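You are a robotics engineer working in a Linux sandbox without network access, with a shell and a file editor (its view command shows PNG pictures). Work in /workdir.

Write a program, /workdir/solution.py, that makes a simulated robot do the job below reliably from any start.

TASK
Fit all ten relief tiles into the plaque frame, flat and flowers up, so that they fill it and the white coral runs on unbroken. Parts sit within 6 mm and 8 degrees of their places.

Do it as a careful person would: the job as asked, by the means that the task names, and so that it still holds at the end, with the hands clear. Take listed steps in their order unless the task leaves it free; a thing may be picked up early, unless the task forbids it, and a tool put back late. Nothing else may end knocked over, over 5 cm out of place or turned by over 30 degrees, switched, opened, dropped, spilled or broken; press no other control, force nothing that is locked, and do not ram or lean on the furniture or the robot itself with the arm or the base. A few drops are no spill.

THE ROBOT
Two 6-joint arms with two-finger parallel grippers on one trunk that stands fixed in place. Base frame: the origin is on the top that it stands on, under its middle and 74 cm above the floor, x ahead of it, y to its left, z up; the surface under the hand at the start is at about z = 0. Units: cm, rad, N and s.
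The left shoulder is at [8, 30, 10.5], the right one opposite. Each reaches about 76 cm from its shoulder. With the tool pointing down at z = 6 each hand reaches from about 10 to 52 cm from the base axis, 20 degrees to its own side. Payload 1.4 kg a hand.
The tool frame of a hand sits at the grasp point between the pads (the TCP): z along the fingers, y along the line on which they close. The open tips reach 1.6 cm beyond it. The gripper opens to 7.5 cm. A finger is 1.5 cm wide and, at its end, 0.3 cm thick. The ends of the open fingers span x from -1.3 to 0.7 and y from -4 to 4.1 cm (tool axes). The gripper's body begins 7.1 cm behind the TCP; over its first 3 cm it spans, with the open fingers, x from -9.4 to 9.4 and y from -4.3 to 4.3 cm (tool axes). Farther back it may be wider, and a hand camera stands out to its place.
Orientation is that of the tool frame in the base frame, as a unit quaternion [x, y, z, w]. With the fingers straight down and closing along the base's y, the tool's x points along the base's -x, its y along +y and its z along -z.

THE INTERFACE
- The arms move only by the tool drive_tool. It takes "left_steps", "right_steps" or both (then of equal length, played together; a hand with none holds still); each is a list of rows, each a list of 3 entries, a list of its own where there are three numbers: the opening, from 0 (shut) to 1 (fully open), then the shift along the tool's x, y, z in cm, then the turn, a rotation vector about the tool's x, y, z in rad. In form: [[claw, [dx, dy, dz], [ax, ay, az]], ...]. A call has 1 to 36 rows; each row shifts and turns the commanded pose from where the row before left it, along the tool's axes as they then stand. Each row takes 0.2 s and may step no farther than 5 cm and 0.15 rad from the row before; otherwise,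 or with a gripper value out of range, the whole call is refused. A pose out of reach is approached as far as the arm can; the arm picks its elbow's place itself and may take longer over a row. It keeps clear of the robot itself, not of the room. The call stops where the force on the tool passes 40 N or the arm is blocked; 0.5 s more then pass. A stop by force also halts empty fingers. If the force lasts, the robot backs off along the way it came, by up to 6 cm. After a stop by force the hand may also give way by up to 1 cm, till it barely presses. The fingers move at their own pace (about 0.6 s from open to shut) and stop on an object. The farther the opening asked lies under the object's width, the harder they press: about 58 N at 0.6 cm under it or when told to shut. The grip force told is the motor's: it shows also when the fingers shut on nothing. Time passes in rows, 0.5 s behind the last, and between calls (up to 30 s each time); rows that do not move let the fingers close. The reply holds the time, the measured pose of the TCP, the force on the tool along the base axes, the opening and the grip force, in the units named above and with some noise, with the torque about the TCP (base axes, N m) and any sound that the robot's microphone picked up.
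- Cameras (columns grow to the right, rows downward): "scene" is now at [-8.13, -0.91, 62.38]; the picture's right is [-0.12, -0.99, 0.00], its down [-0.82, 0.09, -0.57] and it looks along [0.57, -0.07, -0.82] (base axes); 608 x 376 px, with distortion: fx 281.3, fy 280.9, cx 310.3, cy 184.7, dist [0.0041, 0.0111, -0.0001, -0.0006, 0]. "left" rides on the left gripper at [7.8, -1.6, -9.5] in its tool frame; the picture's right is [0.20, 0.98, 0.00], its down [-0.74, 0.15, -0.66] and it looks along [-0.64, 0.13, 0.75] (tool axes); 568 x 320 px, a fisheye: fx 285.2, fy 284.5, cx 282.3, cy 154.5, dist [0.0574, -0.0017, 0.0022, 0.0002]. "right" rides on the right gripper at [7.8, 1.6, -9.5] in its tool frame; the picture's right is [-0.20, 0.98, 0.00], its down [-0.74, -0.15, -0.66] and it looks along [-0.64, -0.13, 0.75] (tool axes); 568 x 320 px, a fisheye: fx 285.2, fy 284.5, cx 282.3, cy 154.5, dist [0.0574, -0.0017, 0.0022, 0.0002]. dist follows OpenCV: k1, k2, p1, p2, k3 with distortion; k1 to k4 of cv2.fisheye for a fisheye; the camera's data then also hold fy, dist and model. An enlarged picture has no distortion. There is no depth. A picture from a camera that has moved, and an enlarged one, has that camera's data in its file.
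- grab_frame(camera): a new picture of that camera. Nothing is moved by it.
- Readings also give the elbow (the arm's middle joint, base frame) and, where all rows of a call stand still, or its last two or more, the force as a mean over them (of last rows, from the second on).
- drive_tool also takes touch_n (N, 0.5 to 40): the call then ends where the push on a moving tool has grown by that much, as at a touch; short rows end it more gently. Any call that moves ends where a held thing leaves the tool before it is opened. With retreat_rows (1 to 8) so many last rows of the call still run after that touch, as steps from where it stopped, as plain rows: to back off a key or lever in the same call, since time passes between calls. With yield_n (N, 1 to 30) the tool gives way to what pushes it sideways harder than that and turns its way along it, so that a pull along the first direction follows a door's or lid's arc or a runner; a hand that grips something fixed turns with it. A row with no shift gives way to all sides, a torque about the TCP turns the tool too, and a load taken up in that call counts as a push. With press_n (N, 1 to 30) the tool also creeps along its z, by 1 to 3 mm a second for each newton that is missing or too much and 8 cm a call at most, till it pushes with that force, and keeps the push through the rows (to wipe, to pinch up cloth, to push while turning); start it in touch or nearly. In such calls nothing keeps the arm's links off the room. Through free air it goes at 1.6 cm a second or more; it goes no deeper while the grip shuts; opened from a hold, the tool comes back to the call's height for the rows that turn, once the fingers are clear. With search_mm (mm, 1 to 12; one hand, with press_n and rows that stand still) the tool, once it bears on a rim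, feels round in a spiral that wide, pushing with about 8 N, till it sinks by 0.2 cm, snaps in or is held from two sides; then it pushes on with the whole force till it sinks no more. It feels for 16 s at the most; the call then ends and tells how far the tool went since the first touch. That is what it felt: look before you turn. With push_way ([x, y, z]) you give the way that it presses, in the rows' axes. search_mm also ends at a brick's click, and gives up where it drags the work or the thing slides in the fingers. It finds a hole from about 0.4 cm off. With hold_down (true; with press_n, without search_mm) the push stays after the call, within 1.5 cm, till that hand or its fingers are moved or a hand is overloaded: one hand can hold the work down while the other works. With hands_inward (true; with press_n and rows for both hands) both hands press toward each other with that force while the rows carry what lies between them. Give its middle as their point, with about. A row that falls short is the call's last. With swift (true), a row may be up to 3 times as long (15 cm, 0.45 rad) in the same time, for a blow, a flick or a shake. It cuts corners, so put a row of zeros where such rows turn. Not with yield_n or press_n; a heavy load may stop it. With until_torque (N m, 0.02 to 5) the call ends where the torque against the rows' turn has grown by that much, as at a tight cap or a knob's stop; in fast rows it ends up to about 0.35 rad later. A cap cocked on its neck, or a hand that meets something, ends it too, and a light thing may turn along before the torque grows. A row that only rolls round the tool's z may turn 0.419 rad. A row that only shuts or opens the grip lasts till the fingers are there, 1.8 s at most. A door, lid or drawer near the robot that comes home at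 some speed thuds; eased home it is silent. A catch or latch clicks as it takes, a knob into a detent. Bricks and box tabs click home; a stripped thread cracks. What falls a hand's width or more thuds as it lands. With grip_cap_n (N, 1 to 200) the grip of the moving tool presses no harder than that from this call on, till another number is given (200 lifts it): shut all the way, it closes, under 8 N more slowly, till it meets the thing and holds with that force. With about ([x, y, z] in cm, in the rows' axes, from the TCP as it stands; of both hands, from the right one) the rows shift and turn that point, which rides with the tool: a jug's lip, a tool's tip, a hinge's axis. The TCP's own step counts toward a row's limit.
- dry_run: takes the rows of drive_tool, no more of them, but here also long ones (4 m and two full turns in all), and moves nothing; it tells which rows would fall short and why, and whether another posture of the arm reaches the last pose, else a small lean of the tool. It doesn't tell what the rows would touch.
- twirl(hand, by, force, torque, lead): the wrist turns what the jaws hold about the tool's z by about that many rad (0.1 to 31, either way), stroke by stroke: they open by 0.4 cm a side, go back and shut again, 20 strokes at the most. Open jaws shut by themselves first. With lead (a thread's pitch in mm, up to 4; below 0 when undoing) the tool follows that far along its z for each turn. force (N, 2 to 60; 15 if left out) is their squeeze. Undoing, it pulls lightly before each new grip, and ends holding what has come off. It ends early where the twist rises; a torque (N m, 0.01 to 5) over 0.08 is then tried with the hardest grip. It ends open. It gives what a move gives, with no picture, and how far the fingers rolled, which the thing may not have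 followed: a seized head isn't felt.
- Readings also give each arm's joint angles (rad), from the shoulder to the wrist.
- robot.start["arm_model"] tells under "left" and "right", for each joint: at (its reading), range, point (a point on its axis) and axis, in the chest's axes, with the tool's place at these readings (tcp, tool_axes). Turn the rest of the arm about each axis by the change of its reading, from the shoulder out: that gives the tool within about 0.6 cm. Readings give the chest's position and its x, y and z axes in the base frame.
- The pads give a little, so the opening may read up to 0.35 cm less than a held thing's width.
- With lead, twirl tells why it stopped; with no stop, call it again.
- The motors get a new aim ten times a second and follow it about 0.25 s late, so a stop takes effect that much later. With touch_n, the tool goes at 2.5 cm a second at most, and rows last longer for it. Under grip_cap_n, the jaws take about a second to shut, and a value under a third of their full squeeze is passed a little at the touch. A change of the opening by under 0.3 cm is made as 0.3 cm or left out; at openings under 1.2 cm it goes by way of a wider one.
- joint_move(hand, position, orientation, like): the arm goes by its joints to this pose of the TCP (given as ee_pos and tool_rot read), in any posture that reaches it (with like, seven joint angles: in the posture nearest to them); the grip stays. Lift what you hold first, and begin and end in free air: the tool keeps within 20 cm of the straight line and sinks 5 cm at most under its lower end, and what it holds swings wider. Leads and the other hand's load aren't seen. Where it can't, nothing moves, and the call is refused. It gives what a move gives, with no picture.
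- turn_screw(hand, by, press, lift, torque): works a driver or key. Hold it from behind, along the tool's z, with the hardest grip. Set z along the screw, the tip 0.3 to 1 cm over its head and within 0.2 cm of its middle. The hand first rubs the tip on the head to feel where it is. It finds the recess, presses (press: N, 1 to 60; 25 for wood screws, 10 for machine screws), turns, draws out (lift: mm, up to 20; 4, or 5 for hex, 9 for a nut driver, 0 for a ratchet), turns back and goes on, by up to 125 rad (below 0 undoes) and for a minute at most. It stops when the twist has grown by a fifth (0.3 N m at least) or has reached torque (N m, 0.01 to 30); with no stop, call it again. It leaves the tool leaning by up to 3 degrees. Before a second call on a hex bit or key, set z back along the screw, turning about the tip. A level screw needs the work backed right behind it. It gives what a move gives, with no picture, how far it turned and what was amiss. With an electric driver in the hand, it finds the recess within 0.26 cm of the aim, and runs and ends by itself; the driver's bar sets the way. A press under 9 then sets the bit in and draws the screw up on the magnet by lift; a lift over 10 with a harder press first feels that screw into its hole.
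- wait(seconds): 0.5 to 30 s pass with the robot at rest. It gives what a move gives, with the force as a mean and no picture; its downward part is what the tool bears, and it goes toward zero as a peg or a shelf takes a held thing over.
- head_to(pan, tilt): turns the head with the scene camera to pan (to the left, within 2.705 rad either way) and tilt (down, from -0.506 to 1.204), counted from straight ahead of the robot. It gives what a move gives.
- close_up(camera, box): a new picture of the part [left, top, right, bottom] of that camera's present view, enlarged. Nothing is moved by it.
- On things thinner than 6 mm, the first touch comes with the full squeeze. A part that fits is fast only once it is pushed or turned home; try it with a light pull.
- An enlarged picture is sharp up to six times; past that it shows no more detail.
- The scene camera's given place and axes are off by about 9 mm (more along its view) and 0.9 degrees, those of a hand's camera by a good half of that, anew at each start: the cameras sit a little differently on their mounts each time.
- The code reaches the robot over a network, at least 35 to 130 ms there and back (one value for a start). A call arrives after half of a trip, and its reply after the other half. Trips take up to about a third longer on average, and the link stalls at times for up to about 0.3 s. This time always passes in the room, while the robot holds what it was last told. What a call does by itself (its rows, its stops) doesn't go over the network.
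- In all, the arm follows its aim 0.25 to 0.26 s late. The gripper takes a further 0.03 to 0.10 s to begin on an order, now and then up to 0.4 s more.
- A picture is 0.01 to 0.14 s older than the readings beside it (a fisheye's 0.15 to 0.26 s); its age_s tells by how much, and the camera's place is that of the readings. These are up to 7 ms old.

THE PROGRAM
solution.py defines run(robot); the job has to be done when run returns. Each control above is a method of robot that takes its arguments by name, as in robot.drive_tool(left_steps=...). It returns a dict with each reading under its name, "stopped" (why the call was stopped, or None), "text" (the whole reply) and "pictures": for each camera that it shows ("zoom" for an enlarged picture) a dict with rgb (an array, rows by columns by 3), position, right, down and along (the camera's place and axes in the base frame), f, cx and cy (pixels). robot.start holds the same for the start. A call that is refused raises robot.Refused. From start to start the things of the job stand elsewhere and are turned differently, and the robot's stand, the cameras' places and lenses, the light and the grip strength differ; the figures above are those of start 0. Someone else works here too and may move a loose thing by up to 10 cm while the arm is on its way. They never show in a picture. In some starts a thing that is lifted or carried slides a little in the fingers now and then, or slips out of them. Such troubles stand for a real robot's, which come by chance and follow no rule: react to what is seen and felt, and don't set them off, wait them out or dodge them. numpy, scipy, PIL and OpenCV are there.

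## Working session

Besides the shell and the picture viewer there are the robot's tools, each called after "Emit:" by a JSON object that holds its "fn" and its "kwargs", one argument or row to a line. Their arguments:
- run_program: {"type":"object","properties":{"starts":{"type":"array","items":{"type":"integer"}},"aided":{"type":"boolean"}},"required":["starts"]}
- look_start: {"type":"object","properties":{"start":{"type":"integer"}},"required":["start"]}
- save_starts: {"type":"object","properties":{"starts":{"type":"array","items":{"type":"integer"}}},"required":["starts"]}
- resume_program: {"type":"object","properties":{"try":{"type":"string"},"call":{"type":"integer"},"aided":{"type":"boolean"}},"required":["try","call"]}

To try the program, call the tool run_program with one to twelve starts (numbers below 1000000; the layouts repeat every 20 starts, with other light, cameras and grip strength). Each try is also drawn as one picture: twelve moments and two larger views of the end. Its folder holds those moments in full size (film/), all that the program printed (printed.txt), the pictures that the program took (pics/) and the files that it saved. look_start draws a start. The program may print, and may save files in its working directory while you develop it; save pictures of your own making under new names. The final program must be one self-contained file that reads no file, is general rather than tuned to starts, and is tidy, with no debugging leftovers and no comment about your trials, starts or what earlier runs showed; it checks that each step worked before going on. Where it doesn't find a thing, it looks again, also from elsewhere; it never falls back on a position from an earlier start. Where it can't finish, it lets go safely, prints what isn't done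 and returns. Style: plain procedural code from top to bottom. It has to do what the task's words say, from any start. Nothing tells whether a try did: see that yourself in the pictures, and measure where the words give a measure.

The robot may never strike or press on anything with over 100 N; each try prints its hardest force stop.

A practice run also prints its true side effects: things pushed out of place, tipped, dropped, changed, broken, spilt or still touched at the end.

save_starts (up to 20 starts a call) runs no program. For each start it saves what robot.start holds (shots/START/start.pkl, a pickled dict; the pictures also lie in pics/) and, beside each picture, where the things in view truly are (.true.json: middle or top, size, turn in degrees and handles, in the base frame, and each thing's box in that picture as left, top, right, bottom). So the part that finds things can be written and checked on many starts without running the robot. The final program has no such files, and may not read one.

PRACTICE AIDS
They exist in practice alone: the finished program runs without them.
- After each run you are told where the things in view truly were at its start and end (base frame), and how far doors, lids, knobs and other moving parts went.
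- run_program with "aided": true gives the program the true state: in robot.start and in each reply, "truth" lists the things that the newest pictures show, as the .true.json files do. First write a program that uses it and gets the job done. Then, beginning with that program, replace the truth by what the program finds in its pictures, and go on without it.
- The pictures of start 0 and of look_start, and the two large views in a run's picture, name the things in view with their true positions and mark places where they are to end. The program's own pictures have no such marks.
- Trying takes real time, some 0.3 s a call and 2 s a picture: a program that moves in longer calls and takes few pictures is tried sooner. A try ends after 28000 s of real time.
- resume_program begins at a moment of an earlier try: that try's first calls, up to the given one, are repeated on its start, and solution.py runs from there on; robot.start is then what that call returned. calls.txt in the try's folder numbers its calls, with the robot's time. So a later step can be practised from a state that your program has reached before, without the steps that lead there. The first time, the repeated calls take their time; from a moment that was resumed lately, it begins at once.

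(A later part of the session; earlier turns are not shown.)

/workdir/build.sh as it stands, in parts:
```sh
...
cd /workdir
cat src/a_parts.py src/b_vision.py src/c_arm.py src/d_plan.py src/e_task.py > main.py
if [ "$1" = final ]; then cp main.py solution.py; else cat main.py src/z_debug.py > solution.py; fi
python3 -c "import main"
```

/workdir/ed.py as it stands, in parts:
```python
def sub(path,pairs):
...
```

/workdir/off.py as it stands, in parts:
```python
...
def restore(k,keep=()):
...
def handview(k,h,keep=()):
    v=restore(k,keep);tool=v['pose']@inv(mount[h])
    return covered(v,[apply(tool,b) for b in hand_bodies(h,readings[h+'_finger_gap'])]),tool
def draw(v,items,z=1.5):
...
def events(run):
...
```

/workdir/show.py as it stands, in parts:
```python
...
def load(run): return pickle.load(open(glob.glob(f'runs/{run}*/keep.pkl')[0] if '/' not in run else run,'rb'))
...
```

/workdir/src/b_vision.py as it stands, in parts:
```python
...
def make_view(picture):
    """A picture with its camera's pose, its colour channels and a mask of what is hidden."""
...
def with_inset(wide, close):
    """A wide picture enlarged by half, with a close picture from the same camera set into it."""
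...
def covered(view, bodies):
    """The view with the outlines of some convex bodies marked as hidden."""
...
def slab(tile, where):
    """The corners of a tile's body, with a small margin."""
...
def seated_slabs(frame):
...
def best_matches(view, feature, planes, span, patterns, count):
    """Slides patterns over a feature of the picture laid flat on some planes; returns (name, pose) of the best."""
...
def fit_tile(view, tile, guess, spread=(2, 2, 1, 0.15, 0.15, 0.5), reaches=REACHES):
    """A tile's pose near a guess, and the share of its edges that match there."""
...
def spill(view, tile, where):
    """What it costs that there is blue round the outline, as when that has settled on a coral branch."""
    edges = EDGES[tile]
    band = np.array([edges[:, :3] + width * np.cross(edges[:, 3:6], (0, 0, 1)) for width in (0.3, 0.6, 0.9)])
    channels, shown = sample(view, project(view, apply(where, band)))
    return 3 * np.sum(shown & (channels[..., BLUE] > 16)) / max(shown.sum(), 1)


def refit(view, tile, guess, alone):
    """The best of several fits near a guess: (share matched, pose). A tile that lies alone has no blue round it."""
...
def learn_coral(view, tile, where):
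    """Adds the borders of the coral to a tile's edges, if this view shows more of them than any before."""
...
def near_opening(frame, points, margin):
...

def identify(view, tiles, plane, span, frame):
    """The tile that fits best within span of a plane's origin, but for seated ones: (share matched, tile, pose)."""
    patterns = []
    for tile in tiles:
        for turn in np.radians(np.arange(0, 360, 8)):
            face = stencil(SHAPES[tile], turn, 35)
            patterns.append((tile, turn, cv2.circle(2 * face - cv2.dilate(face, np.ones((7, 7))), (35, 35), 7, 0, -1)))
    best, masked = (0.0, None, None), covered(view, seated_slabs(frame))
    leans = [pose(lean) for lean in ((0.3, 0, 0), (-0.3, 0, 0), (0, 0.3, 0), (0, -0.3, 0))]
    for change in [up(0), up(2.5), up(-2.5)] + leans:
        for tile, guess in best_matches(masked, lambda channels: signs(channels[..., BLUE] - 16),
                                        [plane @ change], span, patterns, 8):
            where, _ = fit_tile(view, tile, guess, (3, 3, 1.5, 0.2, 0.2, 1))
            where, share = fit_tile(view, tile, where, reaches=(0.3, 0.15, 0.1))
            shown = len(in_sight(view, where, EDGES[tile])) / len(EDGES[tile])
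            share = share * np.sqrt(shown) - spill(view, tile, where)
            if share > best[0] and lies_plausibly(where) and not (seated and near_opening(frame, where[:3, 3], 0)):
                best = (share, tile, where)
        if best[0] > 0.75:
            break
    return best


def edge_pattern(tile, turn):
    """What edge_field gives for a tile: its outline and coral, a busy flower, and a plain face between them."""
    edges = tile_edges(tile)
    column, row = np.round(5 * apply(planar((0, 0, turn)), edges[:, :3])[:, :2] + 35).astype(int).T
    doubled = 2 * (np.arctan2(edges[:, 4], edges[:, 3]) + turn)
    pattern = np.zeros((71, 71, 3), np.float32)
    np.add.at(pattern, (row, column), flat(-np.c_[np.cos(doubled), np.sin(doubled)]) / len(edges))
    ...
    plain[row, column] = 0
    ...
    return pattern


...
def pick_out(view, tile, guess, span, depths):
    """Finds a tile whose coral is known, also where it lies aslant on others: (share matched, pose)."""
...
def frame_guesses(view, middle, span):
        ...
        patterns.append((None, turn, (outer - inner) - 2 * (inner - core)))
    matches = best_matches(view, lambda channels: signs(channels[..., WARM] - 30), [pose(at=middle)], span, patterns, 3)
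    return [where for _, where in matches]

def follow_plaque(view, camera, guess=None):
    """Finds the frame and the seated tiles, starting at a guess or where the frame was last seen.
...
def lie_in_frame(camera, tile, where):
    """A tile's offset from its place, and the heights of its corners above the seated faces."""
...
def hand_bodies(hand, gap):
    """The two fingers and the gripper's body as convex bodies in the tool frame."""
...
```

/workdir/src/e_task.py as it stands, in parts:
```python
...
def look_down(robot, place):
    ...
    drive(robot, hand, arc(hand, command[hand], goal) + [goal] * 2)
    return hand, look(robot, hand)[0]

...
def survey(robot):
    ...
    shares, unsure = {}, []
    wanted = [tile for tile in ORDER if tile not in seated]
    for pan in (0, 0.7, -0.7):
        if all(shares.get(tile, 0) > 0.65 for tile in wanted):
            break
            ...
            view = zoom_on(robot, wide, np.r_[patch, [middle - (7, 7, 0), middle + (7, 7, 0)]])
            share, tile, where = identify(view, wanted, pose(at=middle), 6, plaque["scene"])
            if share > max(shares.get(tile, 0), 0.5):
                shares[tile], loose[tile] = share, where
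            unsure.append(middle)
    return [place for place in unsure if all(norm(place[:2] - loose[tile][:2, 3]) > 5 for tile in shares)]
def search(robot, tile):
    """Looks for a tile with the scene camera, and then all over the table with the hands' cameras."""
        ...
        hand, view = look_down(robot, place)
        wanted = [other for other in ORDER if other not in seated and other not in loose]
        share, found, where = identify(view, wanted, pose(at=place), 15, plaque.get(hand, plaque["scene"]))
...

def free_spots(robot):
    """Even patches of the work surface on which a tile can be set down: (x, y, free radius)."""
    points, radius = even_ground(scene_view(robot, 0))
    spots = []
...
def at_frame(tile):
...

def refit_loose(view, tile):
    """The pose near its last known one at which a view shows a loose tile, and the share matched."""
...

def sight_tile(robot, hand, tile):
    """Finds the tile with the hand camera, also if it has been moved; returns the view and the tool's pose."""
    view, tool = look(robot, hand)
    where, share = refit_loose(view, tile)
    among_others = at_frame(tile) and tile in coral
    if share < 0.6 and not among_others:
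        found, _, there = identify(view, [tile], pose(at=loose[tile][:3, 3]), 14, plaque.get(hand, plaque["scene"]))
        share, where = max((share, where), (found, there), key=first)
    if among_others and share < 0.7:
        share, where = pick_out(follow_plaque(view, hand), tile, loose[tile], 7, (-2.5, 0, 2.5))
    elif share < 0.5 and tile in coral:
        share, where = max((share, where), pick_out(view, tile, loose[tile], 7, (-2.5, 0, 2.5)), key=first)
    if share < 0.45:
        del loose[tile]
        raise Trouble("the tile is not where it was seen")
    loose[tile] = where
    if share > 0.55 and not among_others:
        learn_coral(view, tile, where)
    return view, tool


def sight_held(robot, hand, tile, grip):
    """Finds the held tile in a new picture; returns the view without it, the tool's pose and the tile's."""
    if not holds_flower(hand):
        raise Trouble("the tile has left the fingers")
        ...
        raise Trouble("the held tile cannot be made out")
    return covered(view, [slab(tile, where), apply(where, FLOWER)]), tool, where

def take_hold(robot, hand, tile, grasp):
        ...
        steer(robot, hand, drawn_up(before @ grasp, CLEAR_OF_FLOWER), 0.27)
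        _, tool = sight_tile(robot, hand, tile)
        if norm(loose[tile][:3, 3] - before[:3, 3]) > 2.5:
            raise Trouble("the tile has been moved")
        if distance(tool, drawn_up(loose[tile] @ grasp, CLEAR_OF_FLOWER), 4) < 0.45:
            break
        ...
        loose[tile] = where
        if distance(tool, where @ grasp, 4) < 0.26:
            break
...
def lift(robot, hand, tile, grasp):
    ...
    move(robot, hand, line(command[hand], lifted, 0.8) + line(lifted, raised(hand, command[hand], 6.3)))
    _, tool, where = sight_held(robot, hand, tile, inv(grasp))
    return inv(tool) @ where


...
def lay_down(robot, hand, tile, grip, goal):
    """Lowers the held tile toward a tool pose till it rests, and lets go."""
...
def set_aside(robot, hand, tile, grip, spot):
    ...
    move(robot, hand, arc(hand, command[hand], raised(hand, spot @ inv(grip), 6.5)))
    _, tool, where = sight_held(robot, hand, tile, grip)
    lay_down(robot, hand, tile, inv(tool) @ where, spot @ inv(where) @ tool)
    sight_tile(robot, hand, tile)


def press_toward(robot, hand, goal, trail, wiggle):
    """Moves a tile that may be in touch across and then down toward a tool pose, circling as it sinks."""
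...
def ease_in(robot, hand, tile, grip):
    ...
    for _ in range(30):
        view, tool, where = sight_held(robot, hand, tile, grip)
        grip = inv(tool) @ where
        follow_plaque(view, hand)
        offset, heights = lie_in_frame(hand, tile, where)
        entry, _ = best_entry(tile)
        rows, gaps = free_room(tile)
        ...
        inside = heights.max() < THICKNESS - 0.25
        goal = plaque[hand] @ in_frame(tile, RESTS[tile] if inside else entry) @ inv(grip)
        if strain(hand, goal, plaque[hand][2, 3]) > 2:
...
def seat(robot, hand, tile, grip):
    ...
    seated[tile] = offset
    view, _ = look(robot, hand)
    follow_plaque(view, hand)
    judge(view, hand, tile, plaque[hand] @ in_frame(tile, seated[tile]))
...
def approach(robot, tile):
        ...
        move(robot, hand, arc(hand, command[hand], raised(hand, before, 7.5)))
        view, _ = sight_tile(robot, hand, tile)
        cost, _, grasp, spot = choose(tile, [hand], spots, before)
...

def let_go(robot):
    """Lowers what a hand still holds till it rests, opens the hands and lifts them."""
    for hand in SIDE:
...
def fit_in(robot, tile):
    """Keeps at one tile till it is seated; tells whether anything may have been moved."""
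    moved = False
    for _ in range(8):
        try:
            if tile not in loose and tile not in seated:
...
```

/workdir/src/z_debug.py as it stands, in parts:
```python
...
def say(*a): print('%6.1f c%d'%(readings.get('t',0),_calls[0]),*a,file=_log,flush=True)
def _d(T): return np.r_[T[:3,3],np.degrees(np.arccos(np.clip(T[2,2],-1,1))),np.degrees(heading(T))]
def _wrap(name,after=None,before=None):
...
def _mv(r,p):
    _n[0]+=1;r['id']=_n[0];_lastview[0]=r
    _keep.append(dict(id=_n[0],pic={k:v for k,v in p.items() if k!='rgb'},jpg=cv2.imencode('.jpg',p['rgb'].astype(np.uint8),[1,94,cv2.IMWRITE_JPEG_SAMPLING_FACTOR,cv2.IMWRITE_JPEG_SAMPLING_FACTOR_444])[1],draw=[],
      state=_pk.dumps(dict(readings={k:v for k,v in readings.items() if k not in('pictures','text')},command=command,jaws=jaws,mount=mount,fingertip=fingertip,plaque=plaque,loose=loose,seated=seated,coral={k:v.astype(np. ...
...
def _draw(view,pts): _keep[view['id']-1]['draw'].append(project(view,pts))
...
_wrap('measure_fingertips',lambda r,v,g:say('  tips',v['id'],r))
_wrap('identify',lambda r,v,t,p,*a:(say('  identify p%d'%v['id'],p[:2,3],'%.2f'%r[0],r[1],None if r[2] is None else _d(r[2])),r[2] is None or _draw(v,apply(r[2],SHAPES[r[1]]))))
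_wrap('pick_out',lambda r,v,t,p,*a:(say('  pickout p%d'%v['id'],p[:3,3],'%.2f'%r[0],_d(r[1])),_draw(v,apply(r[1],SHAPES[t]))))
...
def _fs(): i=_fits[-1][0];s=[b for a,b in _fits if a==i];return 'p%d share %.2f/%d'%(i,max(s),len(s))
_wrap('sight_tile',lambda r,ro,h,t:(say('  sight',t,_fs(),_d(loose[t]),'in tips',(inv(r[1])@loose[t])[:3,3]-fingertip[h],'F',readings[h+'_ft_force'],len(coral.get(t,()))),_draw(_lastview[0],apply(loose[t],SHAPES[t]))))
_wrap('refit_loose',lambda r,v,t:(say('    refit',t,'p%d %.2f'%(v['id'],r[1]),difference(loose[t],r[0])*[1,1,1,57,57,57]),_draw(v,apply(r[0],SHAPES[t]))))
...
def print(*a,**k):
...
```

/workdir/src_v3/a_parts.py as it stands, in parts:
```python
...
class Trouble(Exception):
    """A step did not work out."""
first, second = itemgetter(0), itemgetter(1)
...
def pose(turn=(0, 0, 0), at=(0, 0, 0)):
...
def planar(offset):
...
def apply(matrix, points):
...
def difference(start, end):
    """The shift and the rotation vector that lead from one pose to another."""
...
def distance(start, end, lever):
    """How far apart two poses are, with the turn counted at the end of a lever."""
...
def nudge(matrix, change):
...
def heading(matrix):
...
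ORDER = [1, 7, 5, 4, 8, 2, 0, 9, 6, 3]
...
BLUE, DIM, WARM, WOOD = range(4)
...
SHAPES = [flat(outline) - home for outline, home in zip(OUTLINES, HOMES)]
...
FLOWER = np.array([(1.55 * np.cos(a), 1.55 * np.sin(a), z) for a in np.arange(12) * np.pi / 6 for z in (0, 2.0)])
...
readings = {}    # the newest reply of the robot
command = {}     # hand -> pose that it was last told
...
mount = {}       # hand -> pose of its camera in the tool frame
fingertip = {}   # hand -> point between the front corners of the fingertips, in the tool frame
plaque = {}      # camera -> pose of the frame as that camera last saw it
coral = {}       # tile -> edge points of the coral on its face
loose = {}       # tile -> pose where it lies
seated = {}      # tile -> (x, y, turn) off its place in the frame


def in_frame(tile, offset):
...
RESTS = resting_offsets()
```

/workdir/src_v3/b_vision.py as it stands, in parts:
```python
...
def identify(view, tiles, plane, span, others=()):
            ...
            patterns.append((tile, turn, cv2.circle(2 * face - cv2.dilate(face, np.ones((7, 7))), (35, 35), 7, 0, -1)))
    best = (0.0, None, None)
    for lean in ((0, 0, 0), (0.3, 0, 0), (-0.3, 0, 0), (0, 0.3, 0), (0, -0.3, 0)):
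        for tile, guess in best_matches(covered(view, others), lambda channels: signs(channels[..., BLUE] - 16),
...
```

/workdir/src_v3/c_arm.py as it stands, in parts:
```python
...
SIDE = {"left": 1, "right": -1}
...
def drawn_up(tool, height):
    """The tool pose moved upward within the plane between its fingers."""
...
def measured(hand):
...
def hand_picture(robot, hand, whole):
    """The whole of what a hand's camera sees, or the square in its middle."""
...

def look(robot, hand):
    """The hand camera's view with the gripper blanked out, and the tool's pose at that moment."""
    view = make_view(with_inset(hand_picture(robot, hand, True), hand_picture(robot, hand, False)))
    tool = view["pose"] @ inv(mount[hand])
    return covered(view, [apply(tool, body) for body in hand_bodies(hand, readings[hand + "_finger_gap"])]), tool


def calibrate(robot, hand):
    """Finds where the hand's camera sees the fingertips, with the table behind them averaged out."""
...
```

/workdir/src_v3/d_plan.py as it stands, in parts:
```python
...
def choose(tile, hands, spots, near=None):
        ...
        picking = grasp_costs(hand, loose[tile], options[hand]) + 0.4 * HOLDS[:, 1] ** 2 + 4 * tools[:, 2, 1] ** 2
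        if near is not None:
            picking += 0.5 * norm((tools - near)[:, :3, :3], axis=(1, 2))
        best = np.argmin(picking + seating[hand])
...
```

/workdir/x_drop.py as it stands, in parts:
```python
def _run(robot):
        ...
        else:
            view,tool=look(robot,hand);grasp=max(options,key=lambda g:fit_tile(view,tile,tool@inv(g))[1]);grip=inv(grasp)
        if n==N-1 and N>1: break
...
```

View /workdir/pics/a.png

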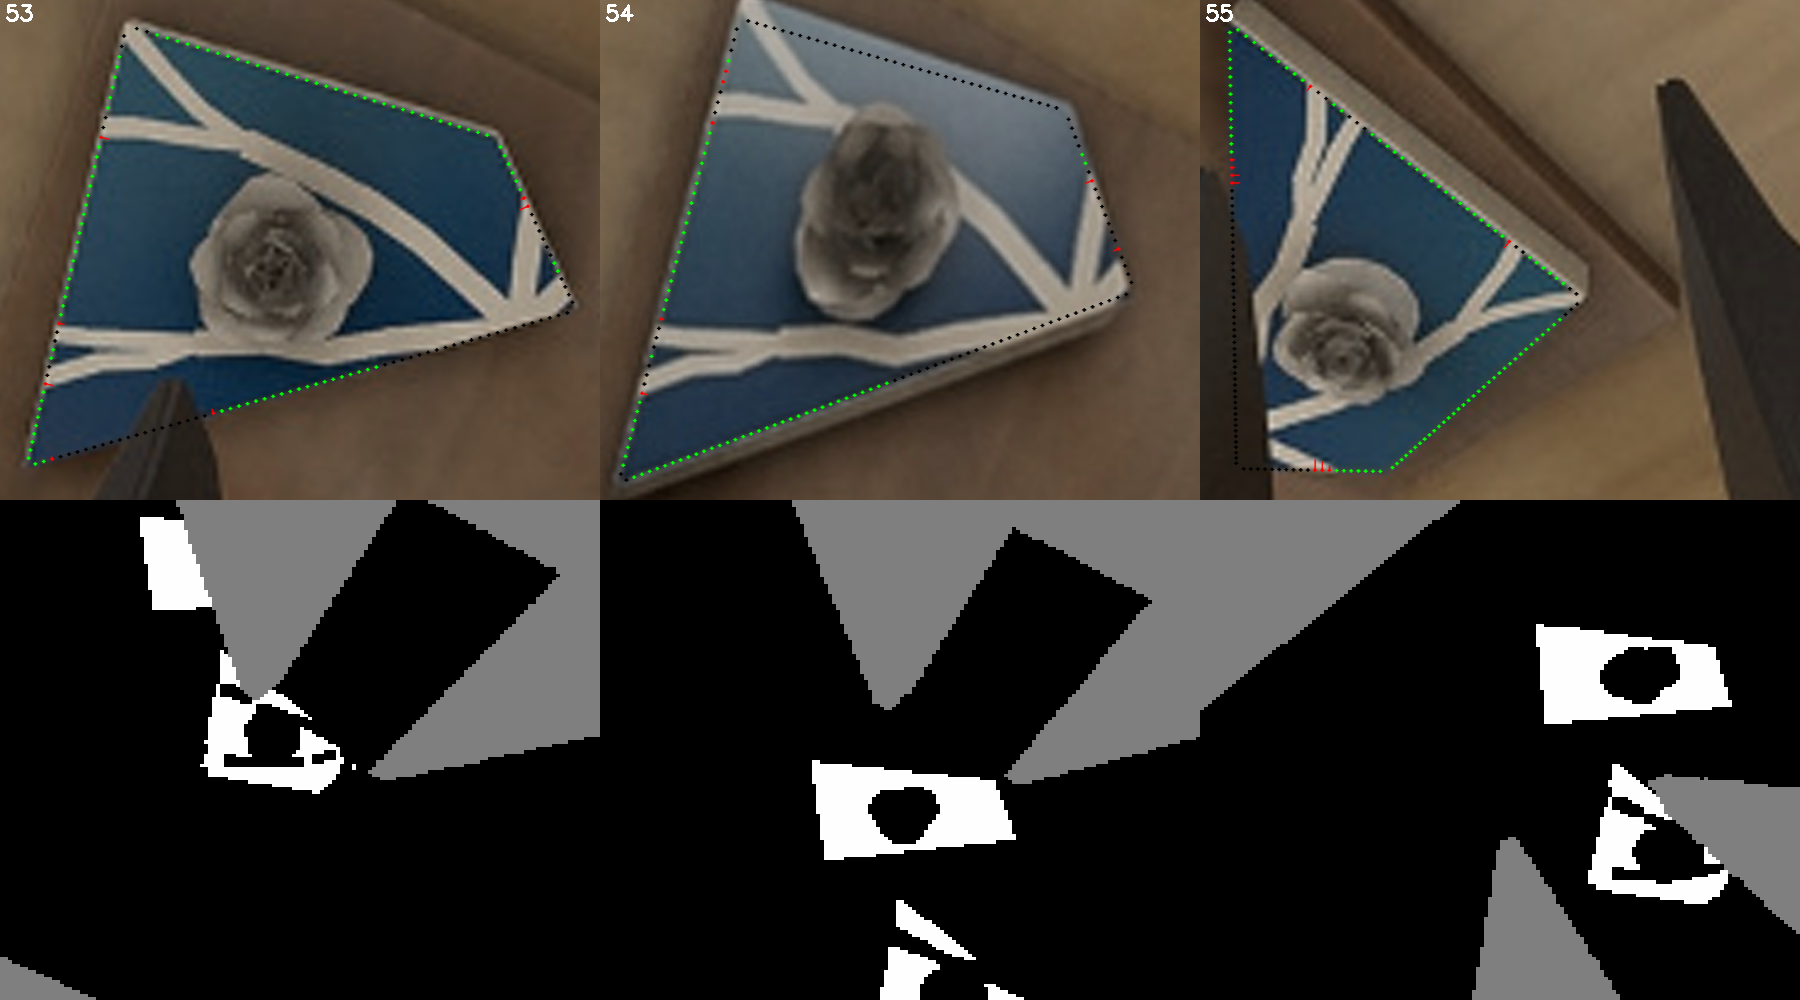

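```bash
cd /workdir && for r in 016_start6 016_start13; do echo $r; grep -B3 -A1 "STOP.*held thing" runs/$r/log.txt | grep -v PRINT | cut -c1-75,120-260; grep "choose [34]" runs/$r/log.txt | cut -c1-190 | head -14; done; grep -h "STOP.*held thing" runs/0{07,08,09,10}*/log.txt | cut -c1-60,120-220
```

```text
016_start6
 233.0 c195   sight 4 p66 share 0.92/2 [ 57.5   24.95   1.17   4.09 -88.43]0.8] 165
 234.7 c196     steer 1 err [ 0.04 -0.03 -0.01  0.15  0.17 -0.1 ] trail [ 0
 234.7 c198     refit 4 p67 0.88 [ 0.    0.13 -0.1  -0.28 -0.34  0.14]
 240.8 c200   STOP left stopped in row 11 (left hand): the held thing left 17 -0.66 -0.01 -0.    0.   -0.01] [-0.25  0.81  0.92  1.27  0.27 -1.81]
--
 248.0 c211   sight 4 p70 share 0.91/2 [ 57.8   25.15   1.1    3.73 -89.68].2] 181
 249.8 c212     steer 1 err [-0.01  0.05 -0.09  0.07  0.1   0.04] trail [-0
 249.8 c214     refit 4 p71 0.87 [ 0.02  0.04 -0.03 -0.14 -0.19  0.08]
 255.5 c216   STOP left stopped in row 6 (left hand): the held thing left t11 -0.01 -3.94  0.03  0.13  0.  ] [-0.25  0.8   0.93  1.25  0.25 -1.84]
--
 262.4 c224   sight 4 p73 share 0.90/2 [ 57.46  25.1    1.06   3.62 -89.67]0.8] 181
 264.2 c225     steer 1 err [ 0.11  0.06 -0.07 -0.22  0.   -0.12] trail [ 0
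 264.2 c227     refit 4 p74 0.86 [ 0.09  0.09 -0.02 -0.1  -0.17  0.14]
 270.3 c229   STOP left stopped in row 10 (left hand): the held thing left 04  0.03 -0.41  0.    0.02  0.  ] [-0.26  0.78  0.96  1.24  0.25 -1.84]
 226.8 c186 choose 4 ['left', 'right'] 0 cost 0.52 left lean -5 q [-0.18  0.89  0.98  1.24  0.1  -1.92] None tile [ 56.77  26.47   0.26   0.78 -90.27]
 229.7 c189 choose 4 ['left'] 0 cost 1.66 left lean -15 q [-0.26  0.97  0.86  1.32  0.25 -1.82] None tile [ 57.03  25.22   0.88   4.07 -88.24]
 243.2 c202 choose 4 ['left', 'right'] 0 cost 1.29 left lean -15 q [-0.26  0.91  0.9   1.27  0.26 -1.81] None tile [ 57.64  24.99   3.     0.   -88.25]
 244.4 c205 choose 4 ['left'] 0 cost 1.44 left lean -15 q [-0.26  0.95  0.89  1.29  0.25 -1.84] None tile [ 57.19  25.03   0.97   3.62 -89.95]
 258.6 c218 choose 4 ['left', 'right'] 0 cost 1.30 left lean -15 q [-0.26  0.9   0.9   1.26  0.26 -1.84] None tile [ 57.91  25.06   3.     0.   -89.62]
 259.9 c221 choose 4 ['left'] 0 cost 1.37 left lean -15 q [-0.26  0.94  0.9   1.29  0.25 -1.84] None tile [ 57.05  24.98   0.99   3.59 -89.94]
 273.2 c231 choose 4 ['left', 'right'] 0 cost 1.21 left lean -15 q [-0.26  0.89  0.93  1.25  0.26 -1.84] None tile [ 57.65  24.99   3.     0.   -89.67]
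 274.4 c234 choose 4 ['left'] 0 cost 1.23 left lean -15 q [-0.25  0.92  0.95  1.26  0.25 -1.86] None tile [ 56.8   25.36   0.96   3.56 -90.38]
 639.8 c547 choose 3 ['left', 'right'] 0 cost 11.49 left lean 36 q [0.39 0.96 0.84 0.88 0.2  0.17] None tile [55.97 54.11  0.99  9.77 36.96]
 650.8 c552 choose 3 ['left', 'right'] 150 cost 2.53 left lean 36 q [0.41 0.93 0.88 0.85 0.09 0.01] [  29.   -14.     1.3    0.  -120. ] tile [55.97 54.11  0.99  9.77 36.96]
 661.0 c555 choose 3 ['left'] 150 cost 2.51 left lean 36 q [0.37 0.91 0.91 0.92 0.07 0.08] [  29.   -14.     1.3    0.  -120. ] tile [55.07 50.86  1.   12.62 37.77]
 690.7 c582 choose 3 ['left', 'right'] 0 cost 0.11 right lean 0 q [0.73 0.14 2.04 0.99 0.08 1.38] None tile [  28.27  -13.71    2.1     4.76 -119.59]
 714.0 c588 choose 3 ['right'] 0 cost 0.13 right lean 0 q [0.75 0.04 2.14 0.98 0.05 1.35] None tile [  26.35  -15.58    2.45    2.82 -119.82]
016_start13
 706.0 c603     refit 3 p170 0.93 [ 0.01 -0.02 -0.    0.31 -0.47 -0.09]
 708.5 c605     steer 2 err [-0.07 -0.09 -0.04 -0.2   0.3  -0.07] trail [ 0
 708.5 c607     refit 3 p171 0.91 [ 0.    0.02  0.04 -0.25  0.43  0.04]
 715.5 c609   STOP left stopped in row 10 (left hand): the held thing left 01 -0.45 -0.06 -0.02  0.   -0.  ] [ 0.67  0.75  0.93  1.35 -0.12  1.8 ]
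--
 731.0 c626     refit 3 p176 0.94 [ 0.05 -0.35 -0.15  0.02 -0.18 -0.35]
 737.5 c632     steer 6 err [-0.02 -0.04 -0.05 -0.29 -0.15  0.1 ] trail [-0
 737.5 c634     refit 3 p177 0.94 [-0.03  0.05  0.07  0.04  0.06  0.2 ]
 743.6 c636   STOP left stopped in row 11 (left hand): the held thing left 05  0.04 -0.49 -0.    0.   -0.  ] [ 0.56  0.73  0.9   1.27 -0.13 -0.25]
--
 754.5 c653     refit 3 p182 0.95 [-0.04 -0.02  0.01 -0.05 -0.05 -0.02]
 760.9 c657   held 3 p183 share 0.96/1 moved [ 0.06 -0.    0.11  0.38  0.85
 760.9 c657 seat 3 left [-0.93  0.48  1.55  0.8  -0.07 -0.38]
 768.1 c658   STOP left stopped in row 26 (left hand): the held thing left 03 -0.04  0.05  0.    0.    0.  ] [-0.93  0.45  1.37  1.   -0.07 -0.38]
 274.0 c215 choose 4 ['left', 'right'] 0 cost 0.67 left lean -5 q [-0.09  0.93  0.91  1.28  0.07 -1.83] None tile [ 55.85  30.02  -0.48   1.07 179.87]
 297.2 c221 choose 4 ['left'] 0 cost 0.52 left lean -5 q [-0.12  0.87  0.97  1.24  0.12 -1.73] None tile [  55.75   29.55    1.14    3.24 -175.74]
 679.9 c585 choose 3 ['left', 'right'] 0 cost 0.98 left lean -10 q [ 0.69  0.95  0.96  1.29 -0.27  1.88] None tile [48.63 54.4  -1.12  8.26  6.83]
 696.5 c590 choose 3 ['left'] 0 cost 0.77 left lean -5 q [ 0.67  0.85  1.01  1.28 -0.14  1.79] None tile [47.03 55.03  1.1   3.39 10.99]
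 716.9 c610 choose 3 ['left', 'right'] 0 cost 0.90 left lean 15 q [ 0.56  0.77  1.04  1.08 -0.1  -0.36] None tile [47.56 55.45  3.    0.   11.02]
 723.0 c613 choose 3 ['left'] 0 cost 1.11 left lean 15 q [ 0.57  0.83  0.97  1.1  -0.15 -0.25] None tile [48.68 54.93  1.88  4.55  6.68]
 745.0 c637 choose 3 ['left', 'right'] 0 cost 0.48 left lean 10 q [ 0.53  0.8   0.98  1.2  -0.07 -0.41] None tile [46.75 53.72  3.    0.    6.56]
 746.3 c640 choose 3 ['left'] 0 cost 1.04 left lean 15 q [ 0.57  0.8   1.03  1.09 -0.18 -0.37] None tile [47.89 54.53  1.98  4.57 -0.05]
 769.5 c659 choose 3 ['left', 'right'] 0 cost 0.05 right lean 0 q [0.88 0.36 1.69 1.09 0.   1.65] None tile [ 32.25  -5.08   3.     0.   -85.38]
 792.9 c665 choose 3 ['right'] 0 cost 0.11 right lean 0 q [0.92 0.41 1.62 1.06 0.03 1.62] None tile [ 32.3   -1.56   2.93   3.33 -94.4 ]
 218.4 c164   STOP left stopped in row 7 (left hand): the hered one [-0.05  0.08 -3.    0.    0.03  0.  ] (array([-0.02,  0.72,  0.98,  1.38, -0.12, -0.94]), np.
 381.4 c335   STOP left stopped in row 9 (left hand): the hered one [ 0.1  -0.15 -1.54  0.01 -0.01  0.01] [ 0.52  0.32  1.55  1.31 -0.07 -0.22]
 308.3 c215   STOP left stopped in row 11 (left hand): the hured one [ 0.23  0.25 -0.25  0.    0.    0.  ] [ 0.04  0.67  1.09  1.32 -0.08  1.75]
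 656.6 c496   STOP right stopped in row 11 (right hand): theasured one [ 0.05  0.1  -0.02  0.    0.   -0.01] [ 0.95 -0.27  2.18  1.36 -0.06  0.85]
 743.1 c562   STOP left stopped in row 14 (left hand): the hured one [19.95 40.93  0.26 -0.01 -0.08 -2.49] [-1.09  0.42  1.45  1.33  0.06 -0.8 ]
```

```bash
cd /workdir && grep -n "refit 4\|held 4" runs/016_start6/log.txt | sed -n 14,18p | cut -c1-150; grep "tip " runs/016_start6/log.txt runs/016_start13/log.txt | grep -v sight; python3 crop.py 016_start6 250,230,610,520 4 67 68 71 74 77 78 79 80
```

```text
223: 278.1 c240     refit 4 p77 0.91 [ 0.04  0.03 -0.08 -0.01  0.32  0.06]
226: 279.9 c243     refit 4 p78 0.85 [ 0.11 -0.03  0.08 -0.16 -0.34 -0.04]
227: 285.7 c247   held 4 p79 share 0.81/1 moved [-0.03 -0.05 -0.26 -0.28 -0.08 -0.14] gap 2.73 24.5 F [4.2, -0.9, 0.0]
229: 288.1 c250   held 4 p80 share 0.82/1 moved [-0.03  0.02  0.05 -0.68 -0.77 -0.31] gap 2.73 24.3 F [2.4, -1.9, -0.9]
233: 289.6 c253   held 4 p81 share 0.83/1 moved [ 0.   -0.   -0.01 -0.01  0.09 -0.02] gap 2.73 25.0 F [0.6, -0.4, -0.3]
runs/016_start6/log.txt:  19.5 c10 tip left [0.92 0.68 1.23]
runs/016_start6/log.txt:  45.0 c20 tip right [0.6  0.38 0.77]
runs/016_start13/log.txt:  20.2 c10 tip left [-0.11 -0.09  1.87]
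runs/016_start13/log.txt:  46.3 c20 tip right [0.6  0.11 1.81]
```

View /workdir/pics/a.png

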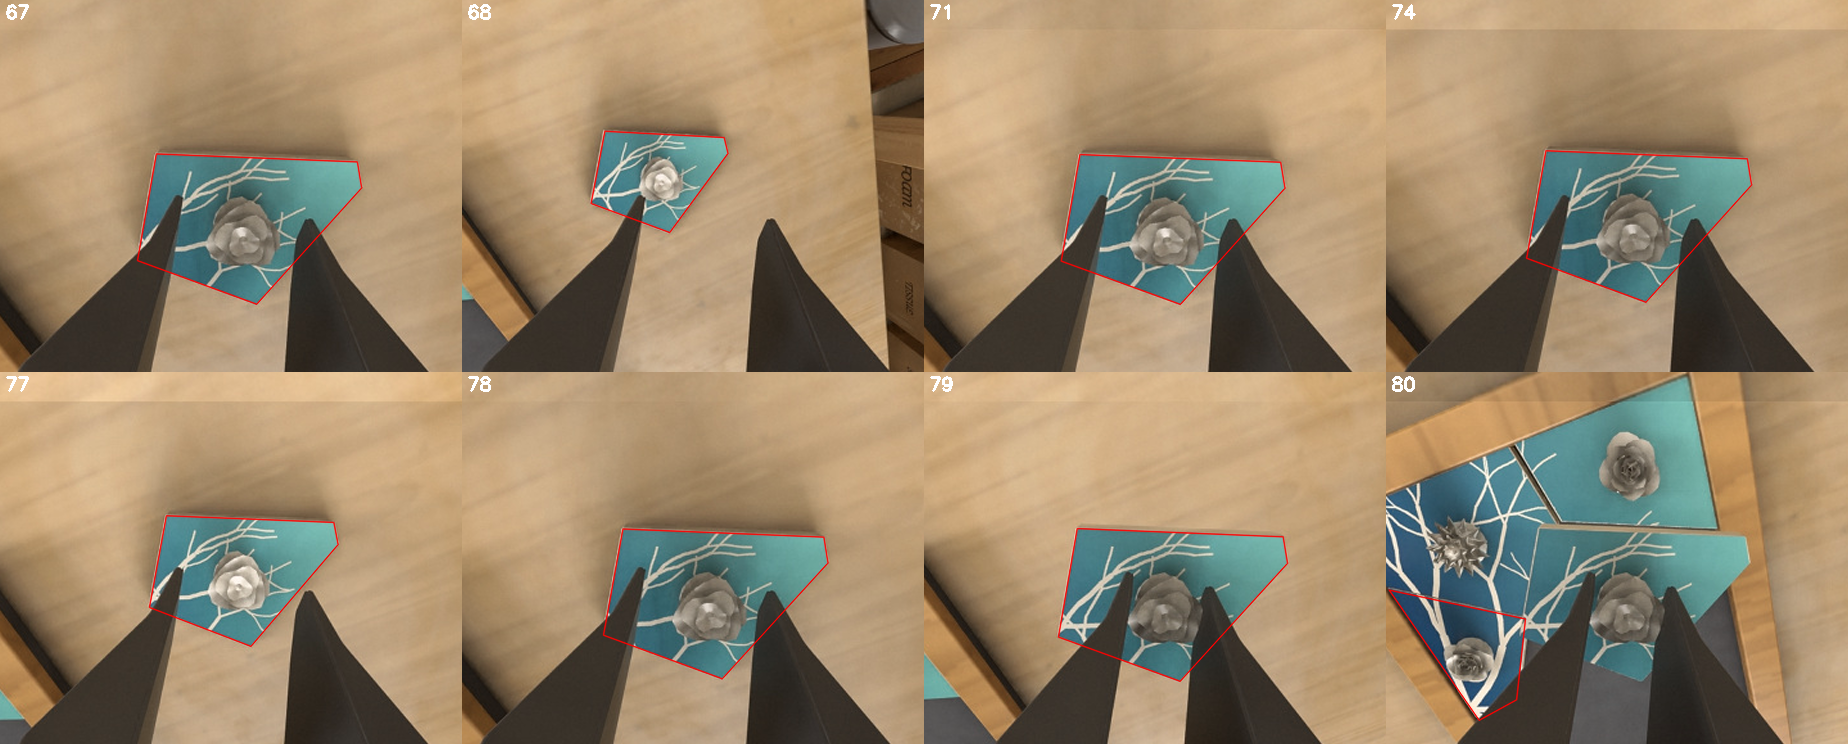

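```bash
cd /workdir && for r in 015_start3 016_start6 016_start12 016_start13; do grep -h "steer" runs/$r/log.txt | sed 's/\[/ /g' | awk '$8<-0.35' | cut -c1-110; done | head; cat > /tmp/e.py <<'EOF'
from ed import sub
sub('src/a_parts.py',[
('''seated = {}      # tile -> (x, y, turn) off its place in the frame
''','''seated = {}      # tile -> (x, y, turn) off its place in the frame
failed = []      # tool poses at which the tile in work has given trouble
'''),
])
sub('src/b_vision.py',[
('return 3 * np.sum(shown & (channels[..., BLUE] > 16)) / max(shown.sum(), 1)','return min(3 * np.sum(shown & (channels[..., BLUE] > 16)) / max(shown.sum(), 1), 0.25)'),
('''def identify(view, tiles, plane, span, frame):
    """The tile that fits best within span of a plane's origin, but for seated ones: (share matched, tile, pose)."""
''','''def clearest(view, tiles, plane, span, frame):
    """The loose tile that fits best within span of a plane's origin: (share matched, tile, pose)."""
'''),
('''    best, masked = (0.0, None, None), covered(view, seated_slabs(frame))
''','''    best = (0.0, None, None)
'''),
('best_matches(masked, lambda','best_matches(view, lambda'),
('''def edge_pattern(''','''def identify(view, plane, span, frame):
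    """Yields (share matched, tile, pose) for the loose tiles within span of a plane's origin, the clearest first."""
    view = covered(view, seated_slabs(frame))
    tiles = [tile for tile in ORDER if tile not in seated]
    while tiles:
        share, tile, where = clearest(view, tiles, plane, span, frame)
        if share < 0.45:
            break
        yield share, tile, where
        tiles.remove(tile)
        view = covered(view, [slab(tile, where)])


def edge_pattern('''),
])
sub('src/c_arm.py',[
(('def look(robot','def calibrate'),'''def look(robot, hand):
    """The hand camera's view, placed by the tool's reading, with the gripper blanked out."""
    view = make_view(with_inset(hand_picture(robot, hand, True), hand_picture(robot, hand, False)))
    view["pose"] = measured(hand) @ mount[hand]
    return covered(view, [apply(measured(hand), body) for body in hand_bodies(hand, readings[hand + "_finger_gap"])])


'''),
])
sub('src/d_plan.py',[
('''        if near is not None:
''','''        picking += sum(0.3 * np.exp(-2.5 * norm((tools - tool)[:, :3, :3], axis=(1, 2)) ** 2) for tool in failed)
        if near is not None:
'''),
])
sub('src/e_task.py',[
('return hand, look(robot, hand)[0]','return hand, look(robot, hand)'),
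('''    wanted = [tile for tile in ORDER if tile not in seated]
    for pan''','''    for pan'''),
('if all(shares.get(tile, 0) > 0.65 for tile in wanted):','if all(tile in seated or shares.get(tile, 0) > 0.65 for tile in ORDER):'),
('''            share, tile, where = identify(view, wanted, pose(at=middle), 6, plaque["scene"])
            if share > max(shares.get(tile, 0), 0.5):
                shares[tile], loose[tile] = share, where
''','''            for share, tile, where in identify(view, pose(at=middle), 6, plaque["scene"]):
                if share > shares.get(tile, 0.5):
                    shares[tile], loose[tile] = share, where
'''),
(('        wanted = [other for other in ORDER if other not in seated and','\n\ndef free_spots'),
'''        for share, found, where in identify(view, pose(at=place), 15, plaque.get(hand, plaque["scene"])):
            if share > 0.55:
                loose.setdefault(found, where)
'''),
(('def refit_loose','def sight_held'),'''def sight_tile(robot, hand, tile):
    """Finds the tile with the hand camera, also if it has been moved; returns the view."""
    view = look(robot, hand)
    among_others = at_frame(tile) and tile in coral
    share, where = refit(view, tile, loose[tile], not among_others)
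    if among_others and share < 0.7:
        share, where = pick_out(follow_plaque(view, hand), tile, loose[tile], 7, (-2.5, 0, 2.5))
    elif share < 0.7:
        for found, name, there in identify(view, pose(at=loose[tile][:3, 3]), 14, plaque.get(hand, plaque["scene"])):
            if name == tile:
                share, where = max((share, where), (found, there), key=first)
                break
        if share < 0.5 and tile in coral:
            share, where = max((share, where), pick_out(view, tile, loose[tile], 7, (-2.5, 0, 2.5)), key=first)
    if share < 0.45:
        del loose[tile]
        raise Trouble("the tile is not where it was seen")
    loose[tile] = where
    if share > 0.62 and not among_others:
        learn_coral(view, tile, where)
    return view


'''),
('''returns the view without it, the tool's pose and the tile's."""''','''returns the view without it and its pose in the tool frame."""'''),
('''    view, tool = look(robot, hand)
    where, share = fit_tile(view, tile, tool @ grip,''','''    view, tool = look(robot, hand), measured(hand)
    where, share = fit_tile(view, tile, tool @ grip,'''),
('apply(where, FLOWER)]), tool, where','apply(where, FLOWER)]), inv(tool) @ where'),
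('''        _, tool = sight_tile(robot, hand, tile)
''','''        sight_tile(robot, hand, tile)
'''),
('if distance(tool, drawn_up(','if distance(measured(hand), drawn_up('),
('''        view, tool = look(robot, hand)
        where, share = refit_loose(view, tile)
''','''        if difference(measured(hand), loose[tile] @ grasp)[2] < -0.8:
            if not at_frame(tile):
                coral.pop(tile, None)
            raise Trouble("the fingers have met something on the way down")
        share, where = refit(look(robot, hand), tile, loose[tile], not at_frame(tile))
'''),
('if distance(tool, where @ grasp, 4)','if distance(measured(hand), where @ grasp, 4)'),
('''    _, tool, where = sight_held(robot, hand, tile, inv(grasp))
    return inv(tool) @ where
''','''    return sight_held(robot, hand, tile, inv(grasp))[1]
'''),
('''    _, tool, where = sight_held(robot, hand, tile, grip)
    lay_down(robot, hand, tile, inv(tool) @ where, spot @ inv(where) @ tool)
''','''    _, grip = sight_held(robot, hand, tile, grip)
    lay_down(robot, hand, tile, grip, spot @ inv(grip))
'''),
('''def press_toward(''','''def levelled(hand, goal):
    """The reading that belongs to a tool pose seen from here; the frame is level, however the wrist makes it seem."""
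    upright = planar((0, 0, heading(plaque[hand])))[:3, :3] @ plaque[hand][:3, :3].T
    change = difference(measured(hand), goal)
    return nudge(measured(hand), np.r_[upright @ change[:3], upright @ change[3:]])


def press_toward('''),
('''        view, tool, where = sight_held(robot, hand, tile, grip)
        grip = inv(tool) @ where
        follow_plaque(view, hand)
        offset, heights = lie_in_frame(hand, tile, where)
''','''        view, grip = sight_held(robot, hand, tile, grip)
        follow_plaque(view, hand)
        offset, heights = lie_in_frame(hand, tile, measured(hand) @ grip)
'''),
('goal = plaque[hand] @ in_frame(tile, RESTS[tile] if inside else entry) @ inv(grip)','goal = levelled(hand, plaque[hand] @ in_frame(tile, RESTS[tile] if inside else entry) @ inv(grip))'),
('    view, _ = look(robot, hand)\n','    view = look(robot, hand)\n'),
('view, _ = sight_tile(robot, hand, tile)','view = sight_tile(robot, hand, tile)'),
('''    moved = False
    for _ in range(8):''','''    moved = False
    failed.clear()
    for _ in range(10):'''),
('''            let_go(robot)
            moved = True''','''            failed.extend(command.values())
            let_go(robot)
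            moved = True'''),
])
sub('src/z_debug.py',[
("_wrap('identify',","_wrap('clearest',"),
(("_wrap('sight_tile'","_pf=[]"),"""_wrap('sight_tile',lambda r,ro,h,t:(say('  sight',t,_fs(),_d(loose[t]),'in tips',(inv(measured(h))@loose[t])[:3,3]-fingertip[h],'F',readings[h+'_ft_force'],len(coral.get(t,()))),_draw(_lastview[0],apply(loose[t],SHAPES[t]))))
_wrap('refit',lambda r,v,t,g,a:(say('    refit',t,'p%d %.2f'%(v['id'],r[0]),difference(g,r[1])*[1,1,1,57,57,57]),_draw(v,apply(r[1],SHAPES[t]))))
_wrap('sight_held',lambda r,ro,h,t,g:(say('  held',t,_fs(),'moved',difference(g,r[1])*[1,1,1,57,57,57],'gap',readings[h+'_finger_gap'],readings[h+'_grip_force'],'F',readings[h+'_ft_force']),_draw(r[0],apply(measured(h)@r[1],SHAPES[t]))))
"""),
])
sub('x_drop.py',[("view,tool=look(robot,hand);","view,tool=look(robot,hand),measured(hand);")])
sub('off.py',[("v=restore(k,keep);tool=v['pose']@inv(mount[h])","v=restore(k,keep);tool=v['pose']@inv(mount[h])\n    if int(k.get('new',0)): tool=measured(h);v['pose']=tool@mount[h]")])
sub('src/z_debug.py',[("_keep.append(dict(id=_n[0],","_keep.append(dict(new=1,id=_n[0],")])
EOF
python3 /tmp/e.py; ./build.sh; cat > idf.py <<'EOF'
from dbg import *
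import time
cv2.setNumThreads(1)
out=[]
for run in sys.argv[1:]:
    K=load(run)
    for w,l in events(run):
        if w and w[0]=='identify':
            i=int(w[1][1:]);k=K[i-1];v=restore(k)
            a=re.findall(r'\[([^\]]*)\]',l);p=np.array(a[0].split(),float);m=re.search(r'\] ([\d.]+) (\w+)',l);os_,ot=float(m[1]),m[2]
            if ot=='None' or int(ot) in seated: continue
            old=np.array(a[1].split(),float)
            if seated and near_opening(plaque['scene'],old[:3],1) or os_<.45: continue
            scene=v['pose'][2,3]>45
            if scene: plane=pose(at=(*p,1.3));span=6;fr=plaque['scene']
            else:
                h=min(SIDE,key=lambda h:norm(measured(h)[:3,3]-v['pose'][:3,3]));v,_=handview(k,h)
                if int(ot) not in loose: continue
                plane=pose(at=loose[int(ot)][:3,3]);span=14;fr=plaque.get(h,plaque['scene'])
                if run=='016_start11': coral.pop(5,None)
            t0=time.time();F=[]
            for f in identify(v,plane,span,fr):
                F.append(f)
                if not scene and f[1]==int(ot): break
            dt=time.time()-t0;s,t,wh=next((f for f in F if f[1]==int(ot)),(0,None,None))
            d=norm(wh[:3,3]-old[:3]) if wh is not None else -1
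            out.append((scene,os_,s,dt))
            if d>1 or s<0.65 or scene and len(F)>1: print(run,i,'scene' if scene else 'hand','old',ot,os_,'d %.1f'%d,[(round(float(f[0]),2),f[1],f[2][:3,3].round(1).tolist()) for f in F],'%.1fs'%dt)
R=np.array(out)
for s in (0,1): m=R[:,0]==s;print(s,m.sum(),np.percentile(R[m,1],[0,10,50]),np.percentile(R[m,2],[0,10,50]),R[m,3].mean())
EOF
(python3 idf.py 016_start11 016_start12 010_start1 010_start2 > o1.txt 2>&1 &  python3 idf.py 016_start6 016_start13 010_start3 010_start4 > o2.txt 2>&1; wait); cat o1.txt o2.txt | cut -c1-200 | head -50
```

```text
 276.9 c235     steer 1 err  -0.   -0.01 -0.41 -0.23  0.63 -0.39] trail   0.04  0.03 -0.18 -0.1   0.36 -0.33]
016_start11 209 hand old 5 0.65 d 3.8 [(0.78, 5, [23.0, -11.2, 2.6])] 0.2s
016_start11 210 hand old 5 0.63 d 2.7 [(0.75, 5, [23.2, -11.2, 2.5])] 0.2s
010_start2 27 scene old 6 0.5 d 0.2 [(0.48, 6, [45.5, 59.7, 2.5])] 6.3s
010_start2 178 scene old 3 0.66 d -1.0 [] 1.9s
010_start2 202 scene old 2 0.46 d -1.0 [] 1.7s
010_start2 222 hand old 3 0.54 d -1.0 [(0.58, 0, [33.4, -16.1, -1.1])] 1.5s
0 44 [0.53 0.66 0.9 ] [0.   0.78 0.89] 0.3098000504753806
1 43 [0.46 0.76 0.91] [0.   0.75 0.9 ] 3.2150216490723365
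010_start4 14 scene old 6 0.97 d 0.0 [(0.97, 6, [15.7, -22.1, 1.3]), (0.75, 5, [18.0, -12.8, 1.5])] 5.5s
010_start4 22 scene old 5 0.69 d 3.0 [(0.5, 5, [17.2, -12.1, 3.1])] 6.0s
010_start4 53 hand old 5 0.82 d 11.2 [(0.63, 5, [16.7, -13.2, 1.6])] 1.6s
010_start4 54 hand old 5 0.5 d -1.0 [(0.94, 6, [13.9, -20.6, 2.7]), (0.48, 8, [15.3, -10.9, 1.2])] 2.4s
0 46 [0.5  0.81 0.93] [0.   0.75 0.9 ] 0.3741011153096738
1 41 [0.69 0.85 0.92] [0.5  0.85 0.91] 3.2608961419361395
```

```bash
cd /workdir && python3 crop.py 010_start2 0,0,852,620 3 222n 208n 178n 27n 25n 192n
```

```text
(no output)
```

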